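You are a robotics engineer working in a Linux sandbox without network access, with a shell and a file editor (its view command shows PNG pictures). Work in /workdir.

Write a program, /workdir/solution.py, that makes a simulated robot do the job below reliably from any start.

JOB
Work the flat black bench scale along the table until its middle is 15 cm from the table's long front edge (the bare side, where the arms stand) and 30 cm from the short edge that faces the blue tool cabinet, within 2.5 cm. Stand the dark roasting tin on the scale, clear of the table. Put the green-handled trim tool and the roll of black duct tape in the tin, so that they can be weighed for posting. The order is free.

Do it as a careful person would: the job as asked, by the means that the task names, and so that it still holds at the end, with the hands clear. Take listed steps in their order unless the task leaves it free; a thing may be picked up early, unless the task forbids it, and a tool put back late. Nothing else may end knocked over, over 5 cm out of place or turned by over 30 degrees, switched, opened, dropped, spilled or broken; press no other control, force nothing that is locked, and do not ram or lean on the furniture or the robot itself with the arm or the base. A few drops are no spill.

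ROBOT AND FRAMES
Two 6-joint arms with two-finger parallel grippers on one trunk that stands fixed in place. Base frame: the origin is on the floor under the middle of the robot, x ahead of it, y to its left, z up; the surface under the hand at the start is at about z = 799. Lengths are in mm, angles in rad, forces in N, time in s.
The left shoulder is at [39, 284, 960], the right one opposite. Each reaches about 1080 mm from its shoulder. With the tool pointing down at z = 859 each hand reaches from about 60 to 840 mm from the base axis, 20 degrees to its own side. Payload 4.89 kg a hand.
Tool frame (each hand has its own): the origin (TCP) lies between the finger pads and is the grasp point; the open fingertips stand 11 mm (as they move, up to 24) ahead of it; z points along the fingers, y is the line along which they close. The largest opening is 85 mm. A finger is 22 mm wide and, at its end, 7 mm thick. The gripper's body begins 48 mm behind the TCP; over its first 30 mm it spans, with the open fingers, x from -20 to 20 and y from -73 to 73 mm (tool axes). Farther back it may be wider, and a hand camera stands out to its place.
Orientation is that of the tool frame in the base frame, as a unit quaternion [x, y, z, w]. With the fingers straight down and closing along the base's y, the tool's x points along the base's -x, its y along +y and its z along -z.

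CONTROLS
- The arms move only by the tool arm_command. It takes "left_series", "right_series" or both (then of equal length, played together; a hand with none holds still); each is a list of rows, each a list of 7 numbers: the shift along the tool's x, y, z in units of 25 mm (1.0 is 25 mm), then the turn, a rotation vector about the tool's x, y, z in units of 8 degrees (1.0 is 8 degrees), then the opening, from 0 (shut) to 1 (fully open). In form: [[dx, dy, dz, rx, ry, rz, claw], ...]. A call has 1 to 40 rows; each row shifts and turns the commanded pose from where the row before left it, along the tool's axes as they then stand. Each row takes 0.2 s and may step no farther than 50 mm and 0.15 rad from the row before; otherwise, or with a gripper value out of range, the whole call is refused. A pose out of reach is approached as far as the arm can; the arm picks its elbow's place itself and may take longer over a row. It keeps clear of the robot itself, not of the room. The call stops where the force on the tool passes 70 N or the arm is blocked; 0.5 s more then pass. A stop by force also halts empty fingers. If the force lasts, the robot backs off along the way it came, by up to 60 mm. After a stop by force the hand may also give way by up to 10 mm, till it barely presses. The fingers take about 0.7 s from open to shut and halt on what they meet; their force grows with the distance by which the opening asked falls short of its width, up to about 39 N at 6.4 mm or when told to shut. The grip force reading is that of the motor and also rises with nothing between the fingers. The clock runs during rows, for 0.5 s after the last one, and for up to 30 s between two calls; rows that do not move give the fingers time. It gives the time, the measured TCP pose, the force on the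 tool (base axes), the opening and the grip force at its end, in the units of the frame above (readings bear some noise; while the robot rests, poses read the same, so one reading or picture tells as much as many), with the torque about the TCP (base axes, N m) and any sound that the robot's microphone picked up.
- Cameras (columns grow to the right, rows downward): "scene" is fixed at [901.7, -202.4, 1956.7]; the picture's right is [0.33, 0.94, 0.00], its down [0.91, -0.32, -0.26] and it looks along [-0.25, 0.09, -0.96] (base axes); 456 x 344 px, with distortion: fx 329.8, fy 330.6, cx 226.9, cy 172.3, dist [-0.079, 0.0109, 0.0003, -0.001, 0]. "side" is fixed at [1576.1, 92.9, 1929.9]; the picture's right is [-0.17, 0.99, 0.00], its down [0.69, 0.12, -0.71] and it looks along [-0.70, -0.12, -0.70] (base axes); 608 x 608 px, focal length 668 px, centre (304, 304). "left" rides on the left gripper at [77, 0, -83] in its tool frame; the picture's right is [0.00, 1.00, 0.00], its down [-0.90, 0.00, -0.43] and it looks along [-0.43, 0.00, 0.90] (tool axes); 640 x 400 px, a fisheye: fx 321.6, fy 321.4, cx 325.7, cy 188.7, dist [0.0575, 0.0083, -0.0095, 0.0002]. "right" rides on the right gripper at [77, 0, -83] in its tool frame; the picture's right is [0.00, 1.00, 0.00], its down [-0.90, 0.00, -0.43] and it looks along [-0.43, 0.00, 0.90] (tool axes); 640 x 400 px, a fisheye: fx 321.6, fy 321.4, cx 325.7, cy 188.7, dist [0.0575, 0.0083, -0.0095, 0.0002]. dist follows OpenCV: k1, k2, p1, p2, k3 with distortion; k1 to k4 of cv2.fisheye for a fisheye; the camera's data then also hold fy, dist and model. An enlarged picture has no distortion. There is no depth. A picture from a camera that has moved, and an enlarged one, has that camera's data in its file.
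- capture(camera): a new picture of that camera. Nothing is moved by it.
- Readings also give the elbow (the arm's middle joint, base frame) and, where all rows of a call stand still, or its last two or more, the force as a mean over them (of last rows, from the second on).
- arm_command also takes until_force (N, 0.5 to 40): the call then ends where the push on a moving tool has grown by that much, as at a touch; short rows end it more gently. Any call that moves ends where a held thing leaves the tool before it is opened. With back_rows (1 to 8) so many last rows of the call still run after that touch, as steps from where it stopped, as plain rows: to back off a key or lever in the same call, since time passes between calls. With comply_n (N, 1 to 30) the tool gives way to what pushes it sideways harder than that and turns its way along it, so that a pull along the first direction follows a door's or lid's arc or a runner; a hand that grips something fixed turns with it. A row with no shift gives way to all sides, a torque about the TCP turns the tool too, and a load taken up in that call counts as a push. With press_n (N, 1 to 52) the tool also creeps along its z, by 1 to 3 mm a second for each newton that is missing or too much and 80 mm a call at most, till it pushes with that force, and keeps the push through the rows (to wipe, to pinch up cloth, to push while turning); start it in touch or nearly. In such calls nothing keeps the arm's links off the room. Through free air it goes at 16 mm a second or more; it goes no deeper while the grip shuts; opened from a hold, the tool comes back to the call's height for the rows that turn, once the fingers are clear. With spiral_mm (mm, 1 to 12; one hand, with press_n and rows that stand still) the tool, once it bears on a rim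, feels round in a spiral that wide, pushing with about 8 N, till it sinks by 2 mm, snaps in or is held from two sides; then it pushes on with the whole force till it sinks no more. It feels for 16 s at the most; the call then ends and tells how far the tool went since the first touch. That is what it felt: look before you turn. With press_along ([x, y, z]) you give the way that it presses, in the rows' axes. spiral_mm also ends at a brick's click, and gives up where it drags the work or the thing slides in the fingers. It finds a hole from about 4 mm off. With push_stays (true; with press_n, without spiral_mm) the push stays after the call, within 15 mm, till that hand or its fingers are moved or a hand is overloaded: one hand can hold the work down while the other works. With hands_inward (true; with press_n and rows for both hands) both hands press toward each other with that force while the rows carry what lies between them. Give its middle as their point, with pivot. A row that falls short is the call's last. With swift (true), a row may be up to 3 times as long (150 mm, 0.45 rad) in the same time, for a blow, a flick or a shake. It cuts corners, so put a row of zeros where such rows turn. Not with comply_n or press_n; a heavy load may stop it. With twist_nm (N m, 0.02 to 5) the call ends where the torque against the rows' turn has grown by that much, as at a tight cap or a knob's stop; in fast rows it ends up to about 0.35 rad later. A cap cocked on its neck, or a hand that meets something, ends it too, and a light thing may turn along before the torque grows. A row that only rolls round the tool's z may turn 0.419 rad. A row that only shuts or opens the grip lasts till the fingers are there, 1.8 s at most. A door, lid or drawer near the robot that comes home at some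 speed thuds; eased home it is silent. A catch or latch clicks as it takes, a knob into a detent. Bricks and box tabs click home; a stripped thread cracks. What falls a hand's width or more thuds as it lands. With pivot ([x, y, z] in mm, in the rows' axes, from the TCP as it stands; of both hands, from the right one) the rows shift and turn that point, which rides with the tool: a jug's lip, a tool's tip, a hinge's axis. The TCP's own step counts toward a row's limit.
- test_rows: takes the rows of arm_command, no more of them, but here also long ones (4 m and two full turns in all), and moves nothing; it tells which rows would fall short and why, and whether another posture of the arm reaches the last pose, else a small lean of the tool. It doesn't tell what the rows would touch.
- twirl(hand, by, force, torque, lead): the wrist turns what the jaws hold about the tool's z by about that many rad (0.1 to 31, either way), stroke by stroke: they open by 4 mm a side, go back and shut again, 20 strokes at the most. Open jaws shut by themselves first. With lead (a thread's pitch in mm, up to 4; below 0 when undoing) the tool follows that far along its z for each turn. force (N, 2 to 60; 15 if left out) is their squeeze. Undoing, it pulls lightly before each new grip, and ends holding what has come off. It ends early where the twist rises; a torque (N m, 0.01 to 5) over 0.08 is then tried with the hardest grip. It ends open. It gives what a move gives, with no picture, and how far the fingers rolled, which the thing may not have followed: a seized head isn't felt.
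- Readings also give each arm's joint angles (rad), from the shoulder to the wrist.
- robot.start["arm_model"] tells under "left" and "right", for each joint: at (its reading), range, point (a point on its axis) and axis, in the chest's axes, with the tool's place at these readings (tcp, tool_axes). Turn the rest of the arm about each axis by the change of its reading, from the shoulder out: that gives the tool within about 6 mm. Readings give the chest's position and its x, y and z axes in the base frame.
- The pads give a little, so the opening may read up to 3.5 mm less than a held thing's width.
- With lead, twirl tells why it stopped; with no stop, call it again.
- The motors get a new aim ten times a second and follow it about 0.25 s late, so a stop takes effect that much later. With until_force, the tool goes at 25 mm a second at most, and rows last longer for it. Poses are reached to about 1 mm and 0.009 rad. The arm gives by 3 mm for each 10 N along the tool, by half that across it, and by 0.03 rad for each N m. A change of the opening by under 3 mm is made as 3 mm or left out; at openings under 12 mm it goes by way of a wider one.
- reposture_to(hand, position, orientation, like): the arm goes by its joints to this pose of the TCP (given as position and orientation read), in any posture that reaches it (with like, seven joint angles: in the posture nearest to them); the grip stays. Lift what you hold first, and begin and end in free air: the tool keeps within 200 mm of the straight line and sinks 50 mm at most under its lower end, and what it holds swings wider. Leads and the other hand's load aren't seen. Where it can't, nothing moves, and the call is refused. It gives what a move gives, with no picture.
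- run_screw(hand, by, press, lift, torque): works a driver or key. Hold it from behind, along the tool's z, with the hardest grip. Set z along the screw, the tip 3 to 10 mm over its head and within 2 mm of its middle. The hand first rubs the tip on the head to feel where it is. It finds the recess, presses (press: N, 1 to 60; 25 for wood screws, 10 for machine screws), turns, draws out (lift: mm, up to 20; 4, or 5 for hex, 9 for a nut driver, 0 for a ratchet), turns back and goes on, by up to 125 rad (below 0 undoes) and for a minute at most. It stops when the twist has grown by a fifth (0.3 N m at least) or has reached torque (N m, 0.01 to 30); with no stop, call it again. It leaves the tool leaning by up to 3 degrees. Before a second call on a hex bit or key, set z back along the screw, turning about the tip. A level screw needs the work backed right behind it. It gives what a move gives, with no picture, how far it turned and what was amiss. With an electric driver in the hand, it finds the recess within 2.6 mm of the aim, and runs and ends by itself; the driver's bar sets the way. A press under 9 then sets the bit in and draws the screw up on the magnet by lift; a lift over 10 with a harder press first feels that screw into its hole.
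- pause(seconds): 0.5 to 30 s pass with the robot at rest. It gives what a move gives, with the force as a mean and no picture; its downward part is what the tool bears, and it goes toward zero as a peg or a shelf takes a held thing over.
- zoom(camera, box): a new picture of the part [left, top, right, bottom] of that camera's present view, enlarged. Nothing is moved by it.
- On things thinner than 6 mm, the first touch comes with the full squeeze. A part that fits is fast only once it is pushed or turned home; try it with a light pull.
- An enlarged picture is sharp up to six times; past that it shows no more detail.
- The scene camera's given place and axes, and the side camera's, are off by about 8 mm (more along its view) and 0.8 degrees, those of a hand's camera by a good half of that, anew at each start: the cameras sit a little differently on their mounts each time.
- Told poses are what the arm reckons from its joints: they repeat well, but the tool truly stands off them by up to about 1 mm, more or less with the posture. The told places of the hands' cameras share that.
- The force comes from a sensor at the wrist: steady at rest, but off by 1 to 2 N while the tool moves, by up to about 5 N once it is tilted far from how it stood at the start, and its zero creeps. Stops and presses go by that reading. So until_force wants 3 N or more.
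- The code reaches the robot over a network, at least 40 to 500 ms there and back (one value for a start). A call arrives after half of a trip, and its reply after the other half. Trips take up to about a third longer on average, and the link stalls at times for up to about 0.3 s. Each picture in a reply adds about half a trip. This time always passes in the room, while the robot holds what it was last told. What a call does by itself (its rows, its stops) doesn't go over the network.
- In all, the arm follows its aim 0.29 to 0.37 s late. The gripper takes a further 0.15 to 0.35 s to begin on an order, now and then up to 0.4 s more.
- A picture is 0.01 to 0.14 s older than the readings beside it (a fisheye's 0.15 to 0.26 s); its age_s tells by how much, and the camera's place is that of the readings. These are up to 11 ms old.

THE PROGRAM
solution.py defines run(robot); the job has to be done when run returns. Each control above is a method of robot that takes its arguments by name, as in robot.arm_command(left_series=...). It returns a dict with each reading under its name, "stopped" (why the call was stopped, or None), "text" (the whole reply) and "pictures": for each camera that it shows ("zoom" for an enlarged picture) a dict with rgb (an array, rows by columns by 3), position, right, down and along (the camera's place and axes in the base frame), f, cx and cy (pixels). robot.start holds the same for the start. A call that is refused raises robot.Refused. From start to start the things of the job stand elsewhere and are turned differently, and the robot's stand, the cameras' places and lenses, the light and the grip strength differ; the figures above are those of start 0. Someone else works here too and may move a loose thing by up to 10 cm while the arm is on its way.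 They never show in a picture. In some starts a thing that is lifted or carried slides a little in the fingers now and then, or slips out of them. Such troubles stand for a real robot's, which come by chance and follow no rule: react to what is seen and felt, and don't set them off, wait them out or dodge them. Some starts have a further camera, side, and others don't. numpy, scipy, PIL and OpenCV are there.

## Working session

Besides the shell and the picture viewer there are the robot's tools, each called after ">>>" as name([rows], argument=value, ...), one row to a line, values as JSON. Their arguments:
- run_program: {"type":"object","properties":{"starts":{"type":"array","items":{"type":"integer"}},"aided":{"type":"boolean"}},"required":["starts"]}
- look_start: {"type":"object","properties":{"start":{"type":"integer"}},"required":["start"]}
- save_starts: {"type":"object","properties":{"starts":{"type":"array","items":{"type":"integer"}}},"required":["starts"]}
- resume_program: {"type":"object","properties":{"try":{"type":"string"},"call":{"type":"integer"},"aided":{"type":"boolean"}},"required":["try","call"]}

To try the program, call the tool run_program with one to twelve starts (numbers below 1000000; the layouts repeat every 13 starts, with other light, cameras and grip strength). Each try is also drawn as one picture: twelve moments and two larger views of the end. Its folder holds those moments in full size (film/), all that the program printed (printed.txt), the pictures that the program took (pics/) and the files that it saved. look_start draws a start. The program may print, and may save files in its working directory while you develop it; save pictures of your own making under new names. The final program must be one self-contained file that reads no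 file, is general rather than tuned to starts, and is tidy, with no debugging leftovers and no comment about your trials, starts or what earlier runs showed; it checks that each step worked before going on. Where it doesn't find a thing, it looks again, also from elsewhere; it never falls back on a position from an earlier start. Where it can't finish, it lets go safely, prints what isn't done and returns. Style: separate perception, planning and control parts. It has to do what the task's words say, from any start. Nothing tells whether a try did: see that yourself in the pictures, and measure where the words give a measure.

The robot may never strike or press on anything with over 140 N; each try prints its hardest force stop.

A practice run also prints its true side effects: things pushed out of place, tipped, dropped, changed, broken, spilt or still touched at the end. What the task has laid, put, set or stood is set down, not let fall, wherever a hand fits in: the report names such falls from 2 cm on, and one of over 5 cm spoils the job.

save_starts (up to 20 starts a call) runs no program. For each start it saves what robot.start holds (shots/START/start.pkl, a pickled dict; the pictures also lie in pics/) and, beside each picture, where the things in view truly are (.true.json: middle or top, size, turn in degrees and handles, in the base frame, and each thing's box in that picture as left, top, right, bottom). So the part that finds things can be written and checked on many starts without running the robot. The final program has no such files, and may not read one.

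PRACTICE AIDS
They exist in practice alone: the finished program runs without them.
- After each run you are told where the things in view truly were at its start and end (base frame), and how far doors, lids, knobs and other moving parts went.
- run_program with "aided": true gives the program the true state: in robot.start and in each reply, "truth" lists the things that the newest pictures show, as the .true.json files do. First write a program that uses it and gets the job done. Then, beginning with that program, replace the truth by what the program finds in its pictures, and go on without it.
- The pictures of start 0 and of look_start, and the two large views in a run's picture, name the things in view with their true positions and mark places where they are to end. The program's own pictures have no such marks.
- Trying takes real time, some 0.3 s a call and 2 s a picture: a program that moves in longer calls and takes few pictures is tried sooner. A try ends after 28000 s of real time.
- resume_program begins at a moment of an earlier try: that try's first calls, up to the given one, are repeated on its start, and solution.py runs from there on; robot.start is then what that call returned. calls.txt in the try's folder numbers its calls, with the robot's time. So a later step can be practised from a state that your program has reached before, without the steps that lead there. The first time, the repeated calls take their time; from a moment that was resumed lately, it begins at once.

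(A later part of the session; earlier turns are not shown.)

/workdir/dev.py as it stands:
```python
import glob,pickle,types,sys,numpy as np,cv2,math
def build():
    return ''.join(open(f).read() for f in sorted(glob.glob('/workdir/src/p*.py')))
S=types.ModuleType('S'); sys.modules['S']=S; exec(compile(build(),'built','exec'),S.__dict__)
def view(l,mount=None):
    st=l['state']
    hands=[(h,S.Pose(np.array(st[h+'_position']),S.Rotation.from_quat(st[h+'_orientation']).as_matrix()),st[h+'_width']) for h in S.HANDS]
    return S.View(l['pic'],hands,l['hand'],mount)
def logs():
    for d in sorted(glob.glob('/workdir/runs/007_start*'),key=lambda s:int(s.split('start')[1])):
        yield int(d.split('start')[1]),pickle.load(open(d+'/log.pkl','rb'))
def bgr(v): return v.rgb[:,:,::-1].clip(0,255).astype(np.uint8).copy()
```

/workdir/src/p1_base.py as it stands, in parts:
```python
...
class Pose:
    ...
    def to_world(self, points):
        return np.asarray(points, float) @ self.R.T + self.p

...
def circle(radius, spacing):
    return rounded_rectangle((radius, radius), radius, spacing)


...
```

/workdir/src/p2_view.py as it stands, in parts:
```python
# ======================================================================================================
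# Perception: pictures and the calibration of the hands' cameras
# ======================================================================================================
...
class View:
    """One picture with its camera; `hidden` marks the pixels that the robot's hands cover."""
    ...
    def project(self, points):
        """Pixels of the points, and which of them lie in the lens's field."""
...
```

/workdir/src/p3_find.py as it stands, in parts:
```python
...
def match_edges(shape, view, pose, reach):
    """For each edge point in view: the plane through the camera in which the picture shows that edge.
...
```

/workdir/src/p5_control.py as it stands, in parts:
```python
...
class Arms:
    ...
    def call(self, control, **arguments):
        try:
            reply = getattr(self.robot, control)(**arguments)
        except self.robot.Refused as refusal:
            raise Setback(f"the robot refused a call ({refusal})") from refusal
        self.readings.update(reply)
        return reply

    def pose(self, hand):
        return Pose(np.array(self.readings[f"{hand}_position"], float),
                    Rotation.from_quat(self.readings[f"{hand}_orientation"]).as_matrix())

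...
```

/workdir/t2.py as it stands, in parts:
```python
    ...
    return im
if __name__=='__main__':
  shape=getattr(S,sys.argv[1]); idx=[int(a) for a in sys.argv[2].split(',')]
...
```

```bash
cd /workdir && wc -l src/* && sed -n 1,150p runs/008_start0/trace.txt | grep -v capture | cut -c1-200
```

```text
  191 src/p1_base.py
  155 src/p2_view.py
  269 src/p3_find.py
  256 src/p4_plan.py
   89 src/p5_control.py
  407 src/p6_job.py
   69 src/x_dev.py
 1436 total
   2.7 #1 R 10  [399.5, -660.1, 1149.7] y0 l0 F [0.0, -0.5, 0.0] T [0.06, 0.02, 0.0] w 85.0 
   4.7 #2 L 6  [349.6, 329.9, 1149.6] y-0 l0 F [0.6, 0.0, 0.0] T [0.02, 0.09, 0.0] w 85.0 
   9.4 #5 L 9  [699.3, 250.3, 1080.3] y0 l0 F [0.3, 0.7, -0.3] T [-0.1, 0.05, 0.0] w 85.0 
  15.2 #8 L 14  [760.3, 200.4, 1019.1] y-90 l17 F [1.3, 0.5, 0.6] T [-0.09, 0.19, 0.06] w 85.0 
  22.4 #11 L 26  [760.6, 249.2, 1020.0] y80 l17 F [-1.0, 0.0, -0.8] T [-0.05, -0.15, 0.05] w 85.0 
  27.1 #14 L 13  [398.8, 559.1, 1151.3] y0 l0 F [0.8, -0.2, 0.0] T [0.05, 0.11, -0.01] w 85.0 
  29.2 #15 R 6  [328.5, -400.8, 1149.5] y-0 l0 F [0.3, -0.4, 0.2] T [0.05, 0.04, 0.01] w 85.0 
  33.3 #18 R 9  [720.0, -417.4, 1080.0] y0 l0 F [0.0, -0.4, 0.3] T [0.04, 0.01, 0.01] w 85.0 
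  38.3 #21 R 14  [760.5, -379.7, 1020.1] y90 l17 F [0.1, -1.2, 0.4] T [0.17, 0.04, 0.02] w 85.0 
  45.5 #24 R 26  [760.6, -440.1, 1020.7] y-79 l17 F [-0.1, 1.2, 0.7] T [-0.21, -0.04, 0.0] w 85.0 
  46.7     mount left [ 0.8 -1.2 -6.2] [ 0.3  -0.09  0.44] 800.9
  46.7     mount right [3.5 1.2 0.1] [-0.05  0.54 -0.01] 796.7
  46.7     mount left [ 0.8 -1.1 -4.7] [ 0.37 -0.08  0.44] 799.2
  46.7     mount right [ 3.4  1.  -1.4] [-0.14  0.56 -0.  ] 798.5
  46.7     search300 table's corner (280.9 -599.6 796.0 y0.6 t0.7) fit 1.00 seen 1.00 
  46.7     search420 scale (464.6 -153.7 812.5 y24.9 t0.7) fit 0.99 seen 0.85 TRUE [463.0, -154.0, 806.0] y-65.0 t0 z[797.0, 815.0]
  46.7     search420 tape (841.8 -449.3 849.6 y0.0 t0.8) fit 1.00 seen 1.00 TRUE [843.0, -449.0, 824.0] y-90.0 t0 z[800.0, 849.0]
  46.7     search420 tin (362.7 302.1 844.5 y4.1 t0.2) fit 0.92 seen 1.00 TRUE [362.0, 302.0, 822.0] y-86.0 t0 z[797.0, 847.0]
  46.7     search420 trim tool (684.0 215.9 812.7 y31.2 t0.3) fit 0.97 seen 1.00 TRUE [736.0, 248.0, 813.0] y-90.0 t2 z[794.0, 832.0]
  57.0 #27 R 13  [443.9, -151.8, 1084.9] y-0 l0 F [-0.3, -0.7, 0.2] T [0.1, -0.04, 0.0] w 85.0 
  58.1     search30 scale (463.5 -154.7 812.2 y24.9 t0.1) fit 0.90 seen 1.00 TRUE [463.0, -154.0, 806.0] y-65.0 t0 z[797.0, 815.0]
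  58.1 #30 test every row is in reach
  60.7 #31 R 6  [580.2, -99.4, 906.1] y25 l0 F [-0.4, 0.3, 0.5] T [-0.06, -0.07, 0.01] w 85.0 
  61.8     confirm d0.6 scale (463.9 -155.2 812.8 y25.4 t0.2) fit 0.74 seen 0.32 TRUE [463.0, -154.0, 806.0] y-65.0 t0 z[797.0, 815.0]
  63.0 #34 R 1  [580.6, -101.3, 906.2] y25 l0 F [-0.6, -0.1, 0.2] T [-0.01, -0.08, 0.0] w 85.0 
  67.6 #35 R 10 uf4.0 [580.8, -101.0, 812.5] y25 l0 F [-0.4, 0.1, 0.2] T [-0.01, -0.06, 0.01] w 85.0 
  68.7     confirm d0.4 scale (463.8 -154.8 813.4 y25.0 t0.3) fit 0.94 seen 0.27 TRUE [463.0, -154.0, 806.0] y-65.0 t0 z[797.0, 815.0]
  70.6 #38 R 8 uf11.0 [569.8, -109.8, 813.1] y25 l0 F [-0.6, -0.3, 0.4] T [0.04, -0.08, 0.01] w 85.0 stopped in row 3 (right hand): the force on the tool changed
  72.3 #39 R 5  [575.7, -104.7, 905.3] y25 l0 F [-0.4, 0.3, -0.1] T [-0.06, -0.06, -0.01] w 85.0 
  74.3 #40 R 6  [437.1, -157.3, 1085.3] y-0 l0 F [-0.3, -0.2, 0.6] T [0.03, -0.05, 0.0] w 85.0 
  75.4     search30 scale (455.5 -159.8 812.0 y24.9 t0.2) fit 0.92 seen 1.00 TRUE [455.0, -159.0, 806.0] y-65.0 t0 z[797.0, 815.0]
  75.4 #43 test every row is in reach
  78.0 #44 R 6  [572.0, -105.2, 905.6] y25 l0 F [-0.6, -0.5, 0.9] T [0.07, -0.1, 0.02] w 85.0 
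  79.1     confirm d0.3 scale (455.7 -160.0 812.6 y25.2 t0.2) fit 0.80 seen 0.32 TRUE [455.0, -159.0, 806.0] y-65.0 t0 z[797.0, 815.0]
  80.3 #47 R 1  [573.2, -105.5, 905.7] y25 l0 F [-0.4, 0.2, 0.6] T [-0.04, -0.05, 0.0] w 85.0 
  84.7 #48 R 10 uf4.0 [571.8, -105.8, 812.9] y25 l0 F [-0.2, -0.2, 1.0] T [0.03, -0.03, 0.01] w 85.0 
  85.9     confirm d0.5 scale (455.7 -159.6 813.1 y24.8 t0.3) fit 0.97 seen 0.27 TRUE [455.0, -159.0, 806.0] y-65.0 t0 z[797.0, 815.0]
  89.5 #51 R 7 uf11.0 [520.0, -146.6, 813.4] y25 l0 F [2.5, 2.0, 0.9] T [-0.02, 0.0, -0.06] w 85.0 
  91.3 #52 R 5  [525.6, -142.3, 905.7] y25 l0 F [-0.3, -0.2, 0.3] T [0.02, -0.03, -0.01] w 85.0 
  93.2 #53 R 6  [387.9, -195.8, 1084.2] y-0 l0 F [-0.2, -0.2, 0.5] T [0.02, -0.02, 0.0] w 85.0 
  94.4     search30 scale (407.2 -189.3 812.1 y24.7 t0.3) fit 0.97 seen 1.00 TRUE [406.0, -189.0, 806.0] y-65.0 t0 z[797.0, 815.0]
  94.4 #56 test every row is in reach
  98.9 #57 R 16  [363.6, -94.7, 906.3] y115 l0 F [-0.6, 0.2, 0.4] T [-0.04, -0.09, 0.02] w 85.0 
 100.1     confirm d0.8 scale (406.9 -190.1 813.5 y24.8 t0.3) fit 0.97 seen 0.51 TRUE [406.0, -189.0, 806.0] y-65.0 t0 z[797.0, 815.0]
 101.3 #60 R 1  [363.3, -95.7, 906.2] y115 l0 F [-0.6, -0.4, 0.9] T [0.05, -0.07, 0.02] w 85.0 
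 105.8 #61 R 10 uf4.0 [363.9, -95.4, 811.9] y114 l0 F [-0.4, 0.1, 1.1] T [-0.02, -0.05, 0.02] w 85.0 
 107.0     confirm d1.5 scale (405.6 -191.0 813.9 y24.7 t0.3) fit 0.86 seen 0.38 TRUE [406.0, -189.0, 806.0] y-65.0 t0 z[797.0, 815.0]
 108.7 #64 R 12 uf11.0 [365.4, -106.4, 811.7] y115 l0 F [-0.5, -0.1, 0.4] T [0.02, -0.07, 0.01] w 85.0 stopped in row 3 (right hand): the force on the tool changed
 110.4 #65 R 5  [363.7, -98.1, 905.8] y115 l0 F [-0.4, -0.2, 0.7] T [0.03, -0.05, 0.0] w 85.0 
 114.4 #66 R 16  [385.0, -191.4, 1084.4] y0 l1 F [-0.5, 0.0, 0.2] T [0.01, -0.08, 0.01] w 85.0 
 115.5     search30 scale (409.3 -196.4 812.0 y24.6 t0.2) fit 0.99 seen 1.00 TRUE [409.0, -196.0, 806.0] y-65.0 t0 z[797.0, 815.0]
 115.5 #69 test every row is in reach
 120.1 #70 R 16  [366.7, -100.9, 906.2] y114 l0 F [-0.1, -0.2, 0.9] T [0.02, 0.0, 0.01] w 85.0 
 121.2     confirm d0.6 scale (408.9 -196.8 813.5 y24.6 t0.3) fit 0.97 seen 0.51 TRUE [409.0, -196.0, 806.0] y-65.0 t0 z[797.0, 815.0]
 122.4 #73 R 1  [365.4, -102.3, 905.4] y115 l0 F [-0.5, 0.1, 0.6] T [-0.02, -0.06, 0.01] w 85.0 
 126.9 #74 R 10 uf4.0 [365.3, -101.9, 812.4] y115 l0 F [-0.4, -0.5, 0.8] T [0.06, -0.05, 0.02] w 85.0 
 128.0     confirm d1.8 scale (407.2 -197.2 813.0 y24.9 t0.2) fit 0.82 seen 0.39 TRUE [409.0, -196.0, 806.0] y-65.0 t0 z[797.0, 815.0]
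 130.9 #77 R 12 uf11.0 [372.4, -137.1, 812.7] y115 l0 F [-0.1, -0.5, 0.6] T [0.07, -0.02, 0.02] w 85.0 stopped in row 5 (right hand): the force on the tool changed
 132.6 #78 R 5  [370.8, -129.1, 906.1] y115 l0 F [-0.2, 0.3, 0.4] T [-0.05, -0.02, 0.0] w 85.0 
 136.6 #79 R 16  [391.7, -223.6, 1084.4] y-0 l0 F [-0.2, 0.6, 0.5] T [-0.08, -0.01, 0.0] w 85.0 
 137.7     search30 scale (420.2 -226.4 811.9 y24.7 t0.3) fit 1.00 seen 1.00 TRUE [419.0, -226.0, 806.0] y-65.0 t0 z[797.0, 815.0]
 137.7 #82 test every row is in reach
 142.2 #83 R 16  [375.6, -131.9, 905.6] y115 l0 F [-0.3, 0.0, 1.0] T [-0.01, -0.05, 0.01] w 85.0 
 143.4     confirm d0.9 scale (419.9 -227.3 813.3 y24.7 t0.3) fit 1.00 seen 0.51 TRUE [419.0, -226.0, 806.0] y-65.0 t0 z[797.0, 815.0]
 144.6 #86 R 1  [376.6, -132.3, 905.8] y115 l0 F [-0.4, 0.4, 0.8] T [-0.06, -0.05, 0.02] w 85.0 
 149.0 #87 R 10 uf4.0 [376.7, -133.4, 813.1] y115 l0 F [-0.2, -0.3, 0.8] T [0.04, -0.02, 0.02] w 85.0 
 150.3     confirm d1.6 scale (418.6 -228.2 813.9 y24.6 t0.4) fit 0.91 seen 0.39 TRUE [419.0, -226.0, 806.0] y-65.0 t0 z[797.0, 815.0]
 152.4 #90 R 8 uf11.0 [380.1, -150.9, 813.9] y115 l0 F [-0.7, -0.4, 0.3] T [0.05, -0.1, 0.02] w 85.0 stopped in row 3 (right hand): the force on the tool changed
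 154.2 #91 R 5  [378.2, -142.3, 905.1] y115 l0 F [-0.3, 0.1, 0.3] T [-0.03, -0.05, 0.01] w 85.0 
 158.1 #92 R 16  [399.4, -236.6, 1083.4] y-0 l0 F [-0.2, 0.3, 0.3] T [-0.04, -0.01, 0.0] w 85.0 
 159.2     search30 scale (425.5 -242.3 811.9 y24.8 t0.3) fit 1.00 seen 1.00 TRUE [425.0, -242.0, 806.0] y-65.0 t0 z[797.0, 815.0]
 159.2 #95 test every row is in reach
 163.8 #96 R 16  [380.7, -148.0, 905.4] y114 l1 F [-0.7, 0.3, 0.6] T [-0.03, -0.09, 0.02] w 85.0 
 164.9     confirm d0.9 scale (425.1 -243.1 813.3 y24.8 t0.3) fit 1.00 seen 0.51 TRUE [425.0, -242.0, 806.0] y-65.0 t0 z[797.0, 815.0]
 166.1 #99 R 1  [381.8, -148.5, 905.3] y115 l0 F [-0.2, 0.7, 0.7] T [-0.11, -0.03, 0.01] w 85.0 
 170.5 #100 R 10 uf4.0 [381.2, -149.2, 812.5] y115 l0 F [-0.7, 0.2, 0.6] T [-0.03, -0.1, 0.03] w 85.0 
 171.7     confirm d1.4 scale (423.9 -243.7 813.8 y24.8 t0.3) fit 0.88 seen 0.38 TRUE [425.0, -242.0, 806.0] y-65.0 t0 z[797.0, 815.0]
 173.5 #103 R 6 uf11.0 [383.4, -161.8, 813.2] y115 l0 F [-0.4, 0.0, 1.1] T [0.01, -0.06, 0.02] w 85.0 stopped in row 3 (right hand): the force on the tool changed
 175.2 #104 R 5  [382.0, -154.2, 905.9] y115 l0 F [-0.6, 0.3, 0.5] T [-0.05, -0.08, 0.01] w 85.0 
 179.2 #105 R 16  [403.5, -246.9, 1083.6] y0 l0 F [-0.4, -0.2, 0.5] T [0.02, -0.05, 0.0] w 85.0 
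 180.3     search30 scale (429.3 -253.7 812.1 y25.0 t0.3) fit 1.00 seen 1.00 TRUE [428.0, -253.0, 806.0] y-65.0 t0 z[797.0, 815.0]
 180.3 #108 test every row is in reach
 184.9 #109 R 16  [385.1, -159.4, 905.3] y115 l1 F [-0.1, -0.4, 0.9] T [0.04, -0.02, 0.0] w 85.0 
 186.0     confirm d0.8 scale (428.9 -254.4 813.3 y24.9 t0.3) fit 1.00 seen 0.51 TRUE [428.0, -253.0, 806.0] y-65.0 t0 z[797.0, 815.0]
 187.2 #112 R 1  [385.6, -160.1, 905.6] y115 l0 F [-0.3, 0.0, 0.9] T [-0.01, -0.03, 0.02] w 85.0 
 191.7 #113 R 10 uf4.0 [384.1, -160.6, 813.1] y115 l0 F [-0.6, 0.2, 1.0] T [-0.03, -0.07, 0.04] w 85.0 
 192.8     confirm d1.4 scale (427.8 -255.2 813.9 y24.9 t0.3) fit 0.93 seen 0.40 TRUE [428.0, -253.0, 806.0] y-65.0 t0 z[797.0, 815.0]
 195.6 #116 R 5 uf11.0 [394.4, -204.3, 813.4] y115 l0 F [-2.0, 4.1, 2.3] T [-0.11, -0.05, 0.02] w 85.0 
 197.4 #117 R 5  [392.7, -197.9, 905.5] y115 l0 F [-0.4, 0.6, 0.6] T [-0.09, -0.05, 0.01] w 85.0 
 201.3 #118 R 16  [414.2, -289.6, 1083.6] y0 l0 F [-0.7, 0.2, 0.4] T [-0.04, -0.11, -0.01] w 85.0 
 202.4     search30 scale (442.1 -288.3 812.0 y24.9 t0.3) fit 0.97 seen 1.00 TRUE [441.0, -288.0, 806.0] y-65.0 t0 z[797.0, 815.0]
 205.4 #121 R 9  [401.6, -660.1, 1149.6] y0 l0 F [0.1, 1.3, 0.1] T [-0.2, 0.04, 0.01] w 85.0 
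 207.6 #122 L 6  [331.7, 302.5, 1145.9] y-0 l0 F [0.2, 0.2, 0.0] T [-0.02, 0.02, -0.02] w 85.0 
 208.8     search30 tin (362.9 301.9 844.5 y4.0 t0.3) fit 0.93 seen 1.00 TRUE [362.0, 302.0, 822.0] y-86.0 t0 z[797.0, 847.0]
 208.8 #125 test left hand would fall short: row 4, 5, 6, 7, 8 (row 4: the arm would meet the robot's body; short by 8.0 mm and 0.052 rad; no clear
 208.8 #126 test every row is in reach
 211.1 #127 L 1  [332.0, 302.6, 1145.9] y-0 l0 F [0.5, 0.1, 0.0] T [-0.01, 0.08, 0.0] w 46.5 
 214.9 #128 L 15  [477.8, 309.0, 905.9] y94 l17 F [1.1, 2.4, 0.2] T [-0.31, 0.16, 0.1] w 46.5 
 216.0     confirm d1.2 tin (361.8 302.5 845.0 y-175.9 t0.4) fit 0.58 seen 0.52 TRUE [362.0, 302.0, 822.0] y-86.0 t0 z[797.0, 847.0]
 217.2 #131 L 1  [476.8, 310.8, 905.1] y94 l17 F [0.4, 1.9, 0.3] T [-0.24, 0.06, 0.08] w 46.5 
 221.2 #132 L 8 uf4.0 [453.1, 309.5, 831.1] y94 l17 F [-0.6, 2.1, 0.5] T [-0.27, -0.07, 0.09] w 46.5 
 222.4     confirm d0.3 tin (361.5 302.5 844.3 y-176.0 t0.2) fit 0.63 seen 0.25 TRUE [362.0, 302.0, 822.0] y-86.0 t0 z[797.0, 847.0]
 224.4 #135 L 1  [452.3, 309.4, 830.5] y94 l17 F [-1.0, 1.6, 0.6] T [-0.3, 0.09, 0.09] w 10.5 
 228.7 #136 L 18  [503.6, 90.9, 876.4] y115 l23 F [-0.1, 2.1, -6.0] T [-0.03, -0.52, 0.09] w 11.2 
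 231.1 #137 R 8  [408.9, -338.1, 1165.5] y-0 l0 F [-0.4, -0.2, 0.5] T [0.03, -0.07, 0.01] w 85.0 
 232.2     held tin (422.4 52.1 902.1 y-156.3 t9.7) fit 0.76 seen 0.49 TRUE [423.0, 53.0, 866.0] y-65.0 t0 z[841.0, 891.0]
 232.2         moved in hand [-1.9  0.6 16.1] [  1.7 -11.7  -1. ]
 232.2     search30 scale (441.7 -288.0 811.6 y25.0 t0.4) fit 0.97 seen 1.00 TRUE [441.0, -288.0, 806.0] y-65.0 t0 z[797.0, 815.0]
 232.2 PRINT Looking again: the scale is no longer at its place.
 235.5 #140 L 9  [501.0, 281.7, 891.5] y115 l13 F [0.1, 1.2, -6.3] T [0.08, -0.46, 0.02] w 11.2 
 239.1 #141 L 8 uf8.0 [500.9, 282.3, 830.2] y115 l15 F [0.0, 1.9, -6.0] T [-0.18, -0.39, 0.1] w 10.5 stopped in row 8 (left hand): the force on the tool changed 
 240.6 #142 L 1  [501.0, 282.4, 830.5] y115 l15 F [-0.1, 2.4, -0.2] T [-0.32, 0.01, 0.08] w 46.5 
 243.0 #143 L 8  [520.4, 289.2, 905.9] y115 l15 F [-0.2, 1.6, -0.2] T [-0.21, 0.0, 0.03] w 46.5 
 247.4 #144 L 18  [399.4, 559.7, 1150.1] y-0 l0 F [0.6, -0.7, -0.3] T [0.12, 0.07, -0.02] w 46.5 
 248.7 #145 R 3  [418.4, -288.4, 1083.6] y-0 l0 F [-0.3, -0.1, 0.5] T [0.01, -0.05, 0.01] w 85.0 
```

```bash
cd /workdir && cat > show.py <<'E'
# show.py RUN call[:shape] ... : draw logged sightings
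from dev import *
SH={s.name:s for s in (S.CORNER,S.SCALE,S.TIN,S.TAPE,S.TOOL)}
def load(run):
    return pickle.load(open(glob.glob('/workdir/runs/'+run)[0]+'/rec.pkl','rb'))
def view_of(e):
    v=S.View(e['lens']); v.camera=S.Pose(*e['cam']); v.hidden=np.unpackbits(e['hidden'])[:v.hidden.size].reshape(v.hidden.shape); return v
def overlay(v,shape,pose,im=None,gamma=0.75):
    if im is None:
        im=(255*(bgr(v)/255)**gamma).astype(np.uint8); c,_=cv2.findContours(v.hidden,cv2.RETR_LIST,1); cv2.drawContours(im,c,-1,(255,120,0),1)
    pts,pl,st,_=S.match_edges(shape,v,pose,0.1)
    if len(pts):
        gap=np.abs(((pose.to_world(pts)-v.camera.p)*pl).sum(1)); px,_=v.project(pose.to_world(pts)); tol=np.maximum(1.8,np.linalg.norm(pl,axis=1))
        for p,g,s,t in zip(px,gap,st,tol): cv2.circle(im,tuple(np.round(p*16).astype(int)),20,(0,255,0) if g<t and s>0.3 else (0,0,255),-1,cv2.LINE_AA,4)
    return im
def sheet(ims,cols=3,out='v/a.png'):
    while len(ims)%cols: ims.append(ims[-1]*0)
    cv2.imwrite(out,np.vstack([np.hstack(ims[i:i+cols]) for i in range(0,len(ims),cols)]))
if __name__=='__main__':
    rec,seen=load(sys.argv[1]); ims=[]
    for a in sys.argv[2:]:
        if '_' in a: rec,seen=load(a); continue
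        es=[e for e in seen if e['call']==int(a)]; im=None
        for e in {e['shape']:e for e in es}.values(): im=overlay(view_of(e),SH[e['shape']],S.Pose(*e['pose']),im)
        if im is None: im=list(rec[int(a)][2]['pictures'].values())[0]['rgb'][:,:,::-1].copy()
        cv2.putText(im,a,(5,15),0,0.5,(0,255,255)); ims.append(im)
    sheet(ims)
E
grep -n "held\|confirm.*tin" runs/008_start0/trace.txt | cut -c1-160; grep -B1 "held tin\|confirm.*tin" runs/008_start0/trace.txt | grep capture | tr '\n' ' '; python3 show.py 008_start0 33 37 63 130 134 139
```

```text
131: 216.0     confirm d1.2 tin (361.8 302.5 845.0 y-175.9 t0.4) fit 0.58 seen 0.52 TRUE [362.0, 302.0, 822.0] y-86.0 t0 z[797.0, 847.0]
135: 222.4     confirm d0.3 tin (361.5 302.5 844.3 y-176.0 t0.2) fit 0.63 seen 0.25 TRUE [362.0, 302.0, 822.0] y-86.0 t0 z[797.0, 847.0]
140: 232.2     held tin (422.4 52.1 902.1 y-156.3 t9.7) fit 0.76 seen 0.49 TRUE [423.0, 53.0, 866.0] y-65.0 t0 z[841.0, 891.0]
160: 262.5     confirm d0.8 tin (420.7 242.8 845.6 y-154.7 t0.5) fit 0.77 seen 0.51 TRUE [421.0, 243.0, 822.0] y-65.0 t0 z[797.0, 847.0]
164: 268.7     confirm d0.0 tin (420.7 242.8 844.3 y-154.8 t0.2) fit 0.65 seen 0.25 TRUE [421.0, 243.0, 822.0] y-65.0 t0 z[797.0, 847.0]
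169: 276.9     held tin (420.5 52.2 904.2 y-155.2 t7.3) fit 0.77 seen 0.45 TRUE [422.0, 54.0, 866.0] y-65.0 t0 z[840.0, 891.0]
188: 305.5     confirm d0.4 tin (423.0 245.2 845.7 y24.7 t0.4) fit 0.89 seen 0.51 TRUE [423.0, 245.0, 822.0] y-65.0 t0 z[797.0, 847.0]
192: 311.8     confirm d0.2 tin (423.2 245.3 844.6 y24.7 t0.3) fit 0.68 seen 0.25 TRUE [423.0, 245.0, 822.0] y-65.0 t0 z[797.0, 847.0]
197: 320.3     held tin (428.4 60.1 891.3 y28.6 t11.6) fit 0.88 seen 0.56 TRUE [418.0, 51.0, 866.0] y-65.0 t1 z[840.0, 892.0]
217: 349.1     confirm d1.5 tin (410.2 230.4 858.7 y-153.9 t1.6) fit 0.40 seen 0.49 TRUE [414.0, 236.0, 822.0] y-64.0 t0 z[797.0, 847.0]
230: 368.9     confirm d2.7 tin (412.2 232.7 853.4 y26.5 t2.8) fit 0.76 seen 0.51 TRUE [414.0, 236.0, 822.0] y-64.0 t0 z[797.0, 847.0]
234: 374.7     confirm d0.0 tin (412.1 232.7 852.8 y26.4 t3.3) fit 0.79 seen 0.26 TRUE [414.0, 236.0, 822.0] y-64.0 t0 z[797.0, 847.0]
239: 383.1     held tin (426.7 60.1 892.8 y24.7 t17.9) fit 0.83 seen 0.59 TRUE [419.0, 54.0, 852.0] y-65.0 t2 z[823.0, 880.0]
260: 411.4     confirm d0.6 tin (422.6 242.8 845.3 y-154.8 t0.6) fit 0.77 seen 0.53 TRUE [423.0, 243.0, 822.0] y-65.0 t0 z[797.0, 847.0]
264: 417.5     confirm d0.4 tin (422.3 242.7 844.3 y-154.8 t0.1) fit 0.66 seen 0.26 TRUE [423.0, 243.0, 822.0] y-65.0 t0 z[797.0, 847.0]
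269: 426.3     held tin (414.0 57.3 875.3 y-156.6 t11.5) fit 0.77 seen 0.54 TRUE [415.0, 54.0, 831.0] y-65.0 t7 z[795.0, 868.0]
289: 454.7     confirm d3.9 tin (421.7 221.4 868.7 y-151.5 t1.5) fit 0.35 seen 0.46 TRUE [416.0, 223.0, 822.0] y-62.0 t0 z[797.0, 847.0]
 216.0 #130 capture left  222.4 #134 capture left  232.2 #139 capture right  262.5 #156 capture left  268.7 #160 capture left  276.9 #165 capture right  305.5 #181 capture left  311.8 #185 capture left  320.3 #190 capture right  349.1 #207 capture left  368.9 #219 capture left  374.7 #223 capture left  383.1 #228 capture right  411.4 #245 capture left  417.5 #249 capture left  426.3 #254 capture right  454.7 #271 capture left 
```

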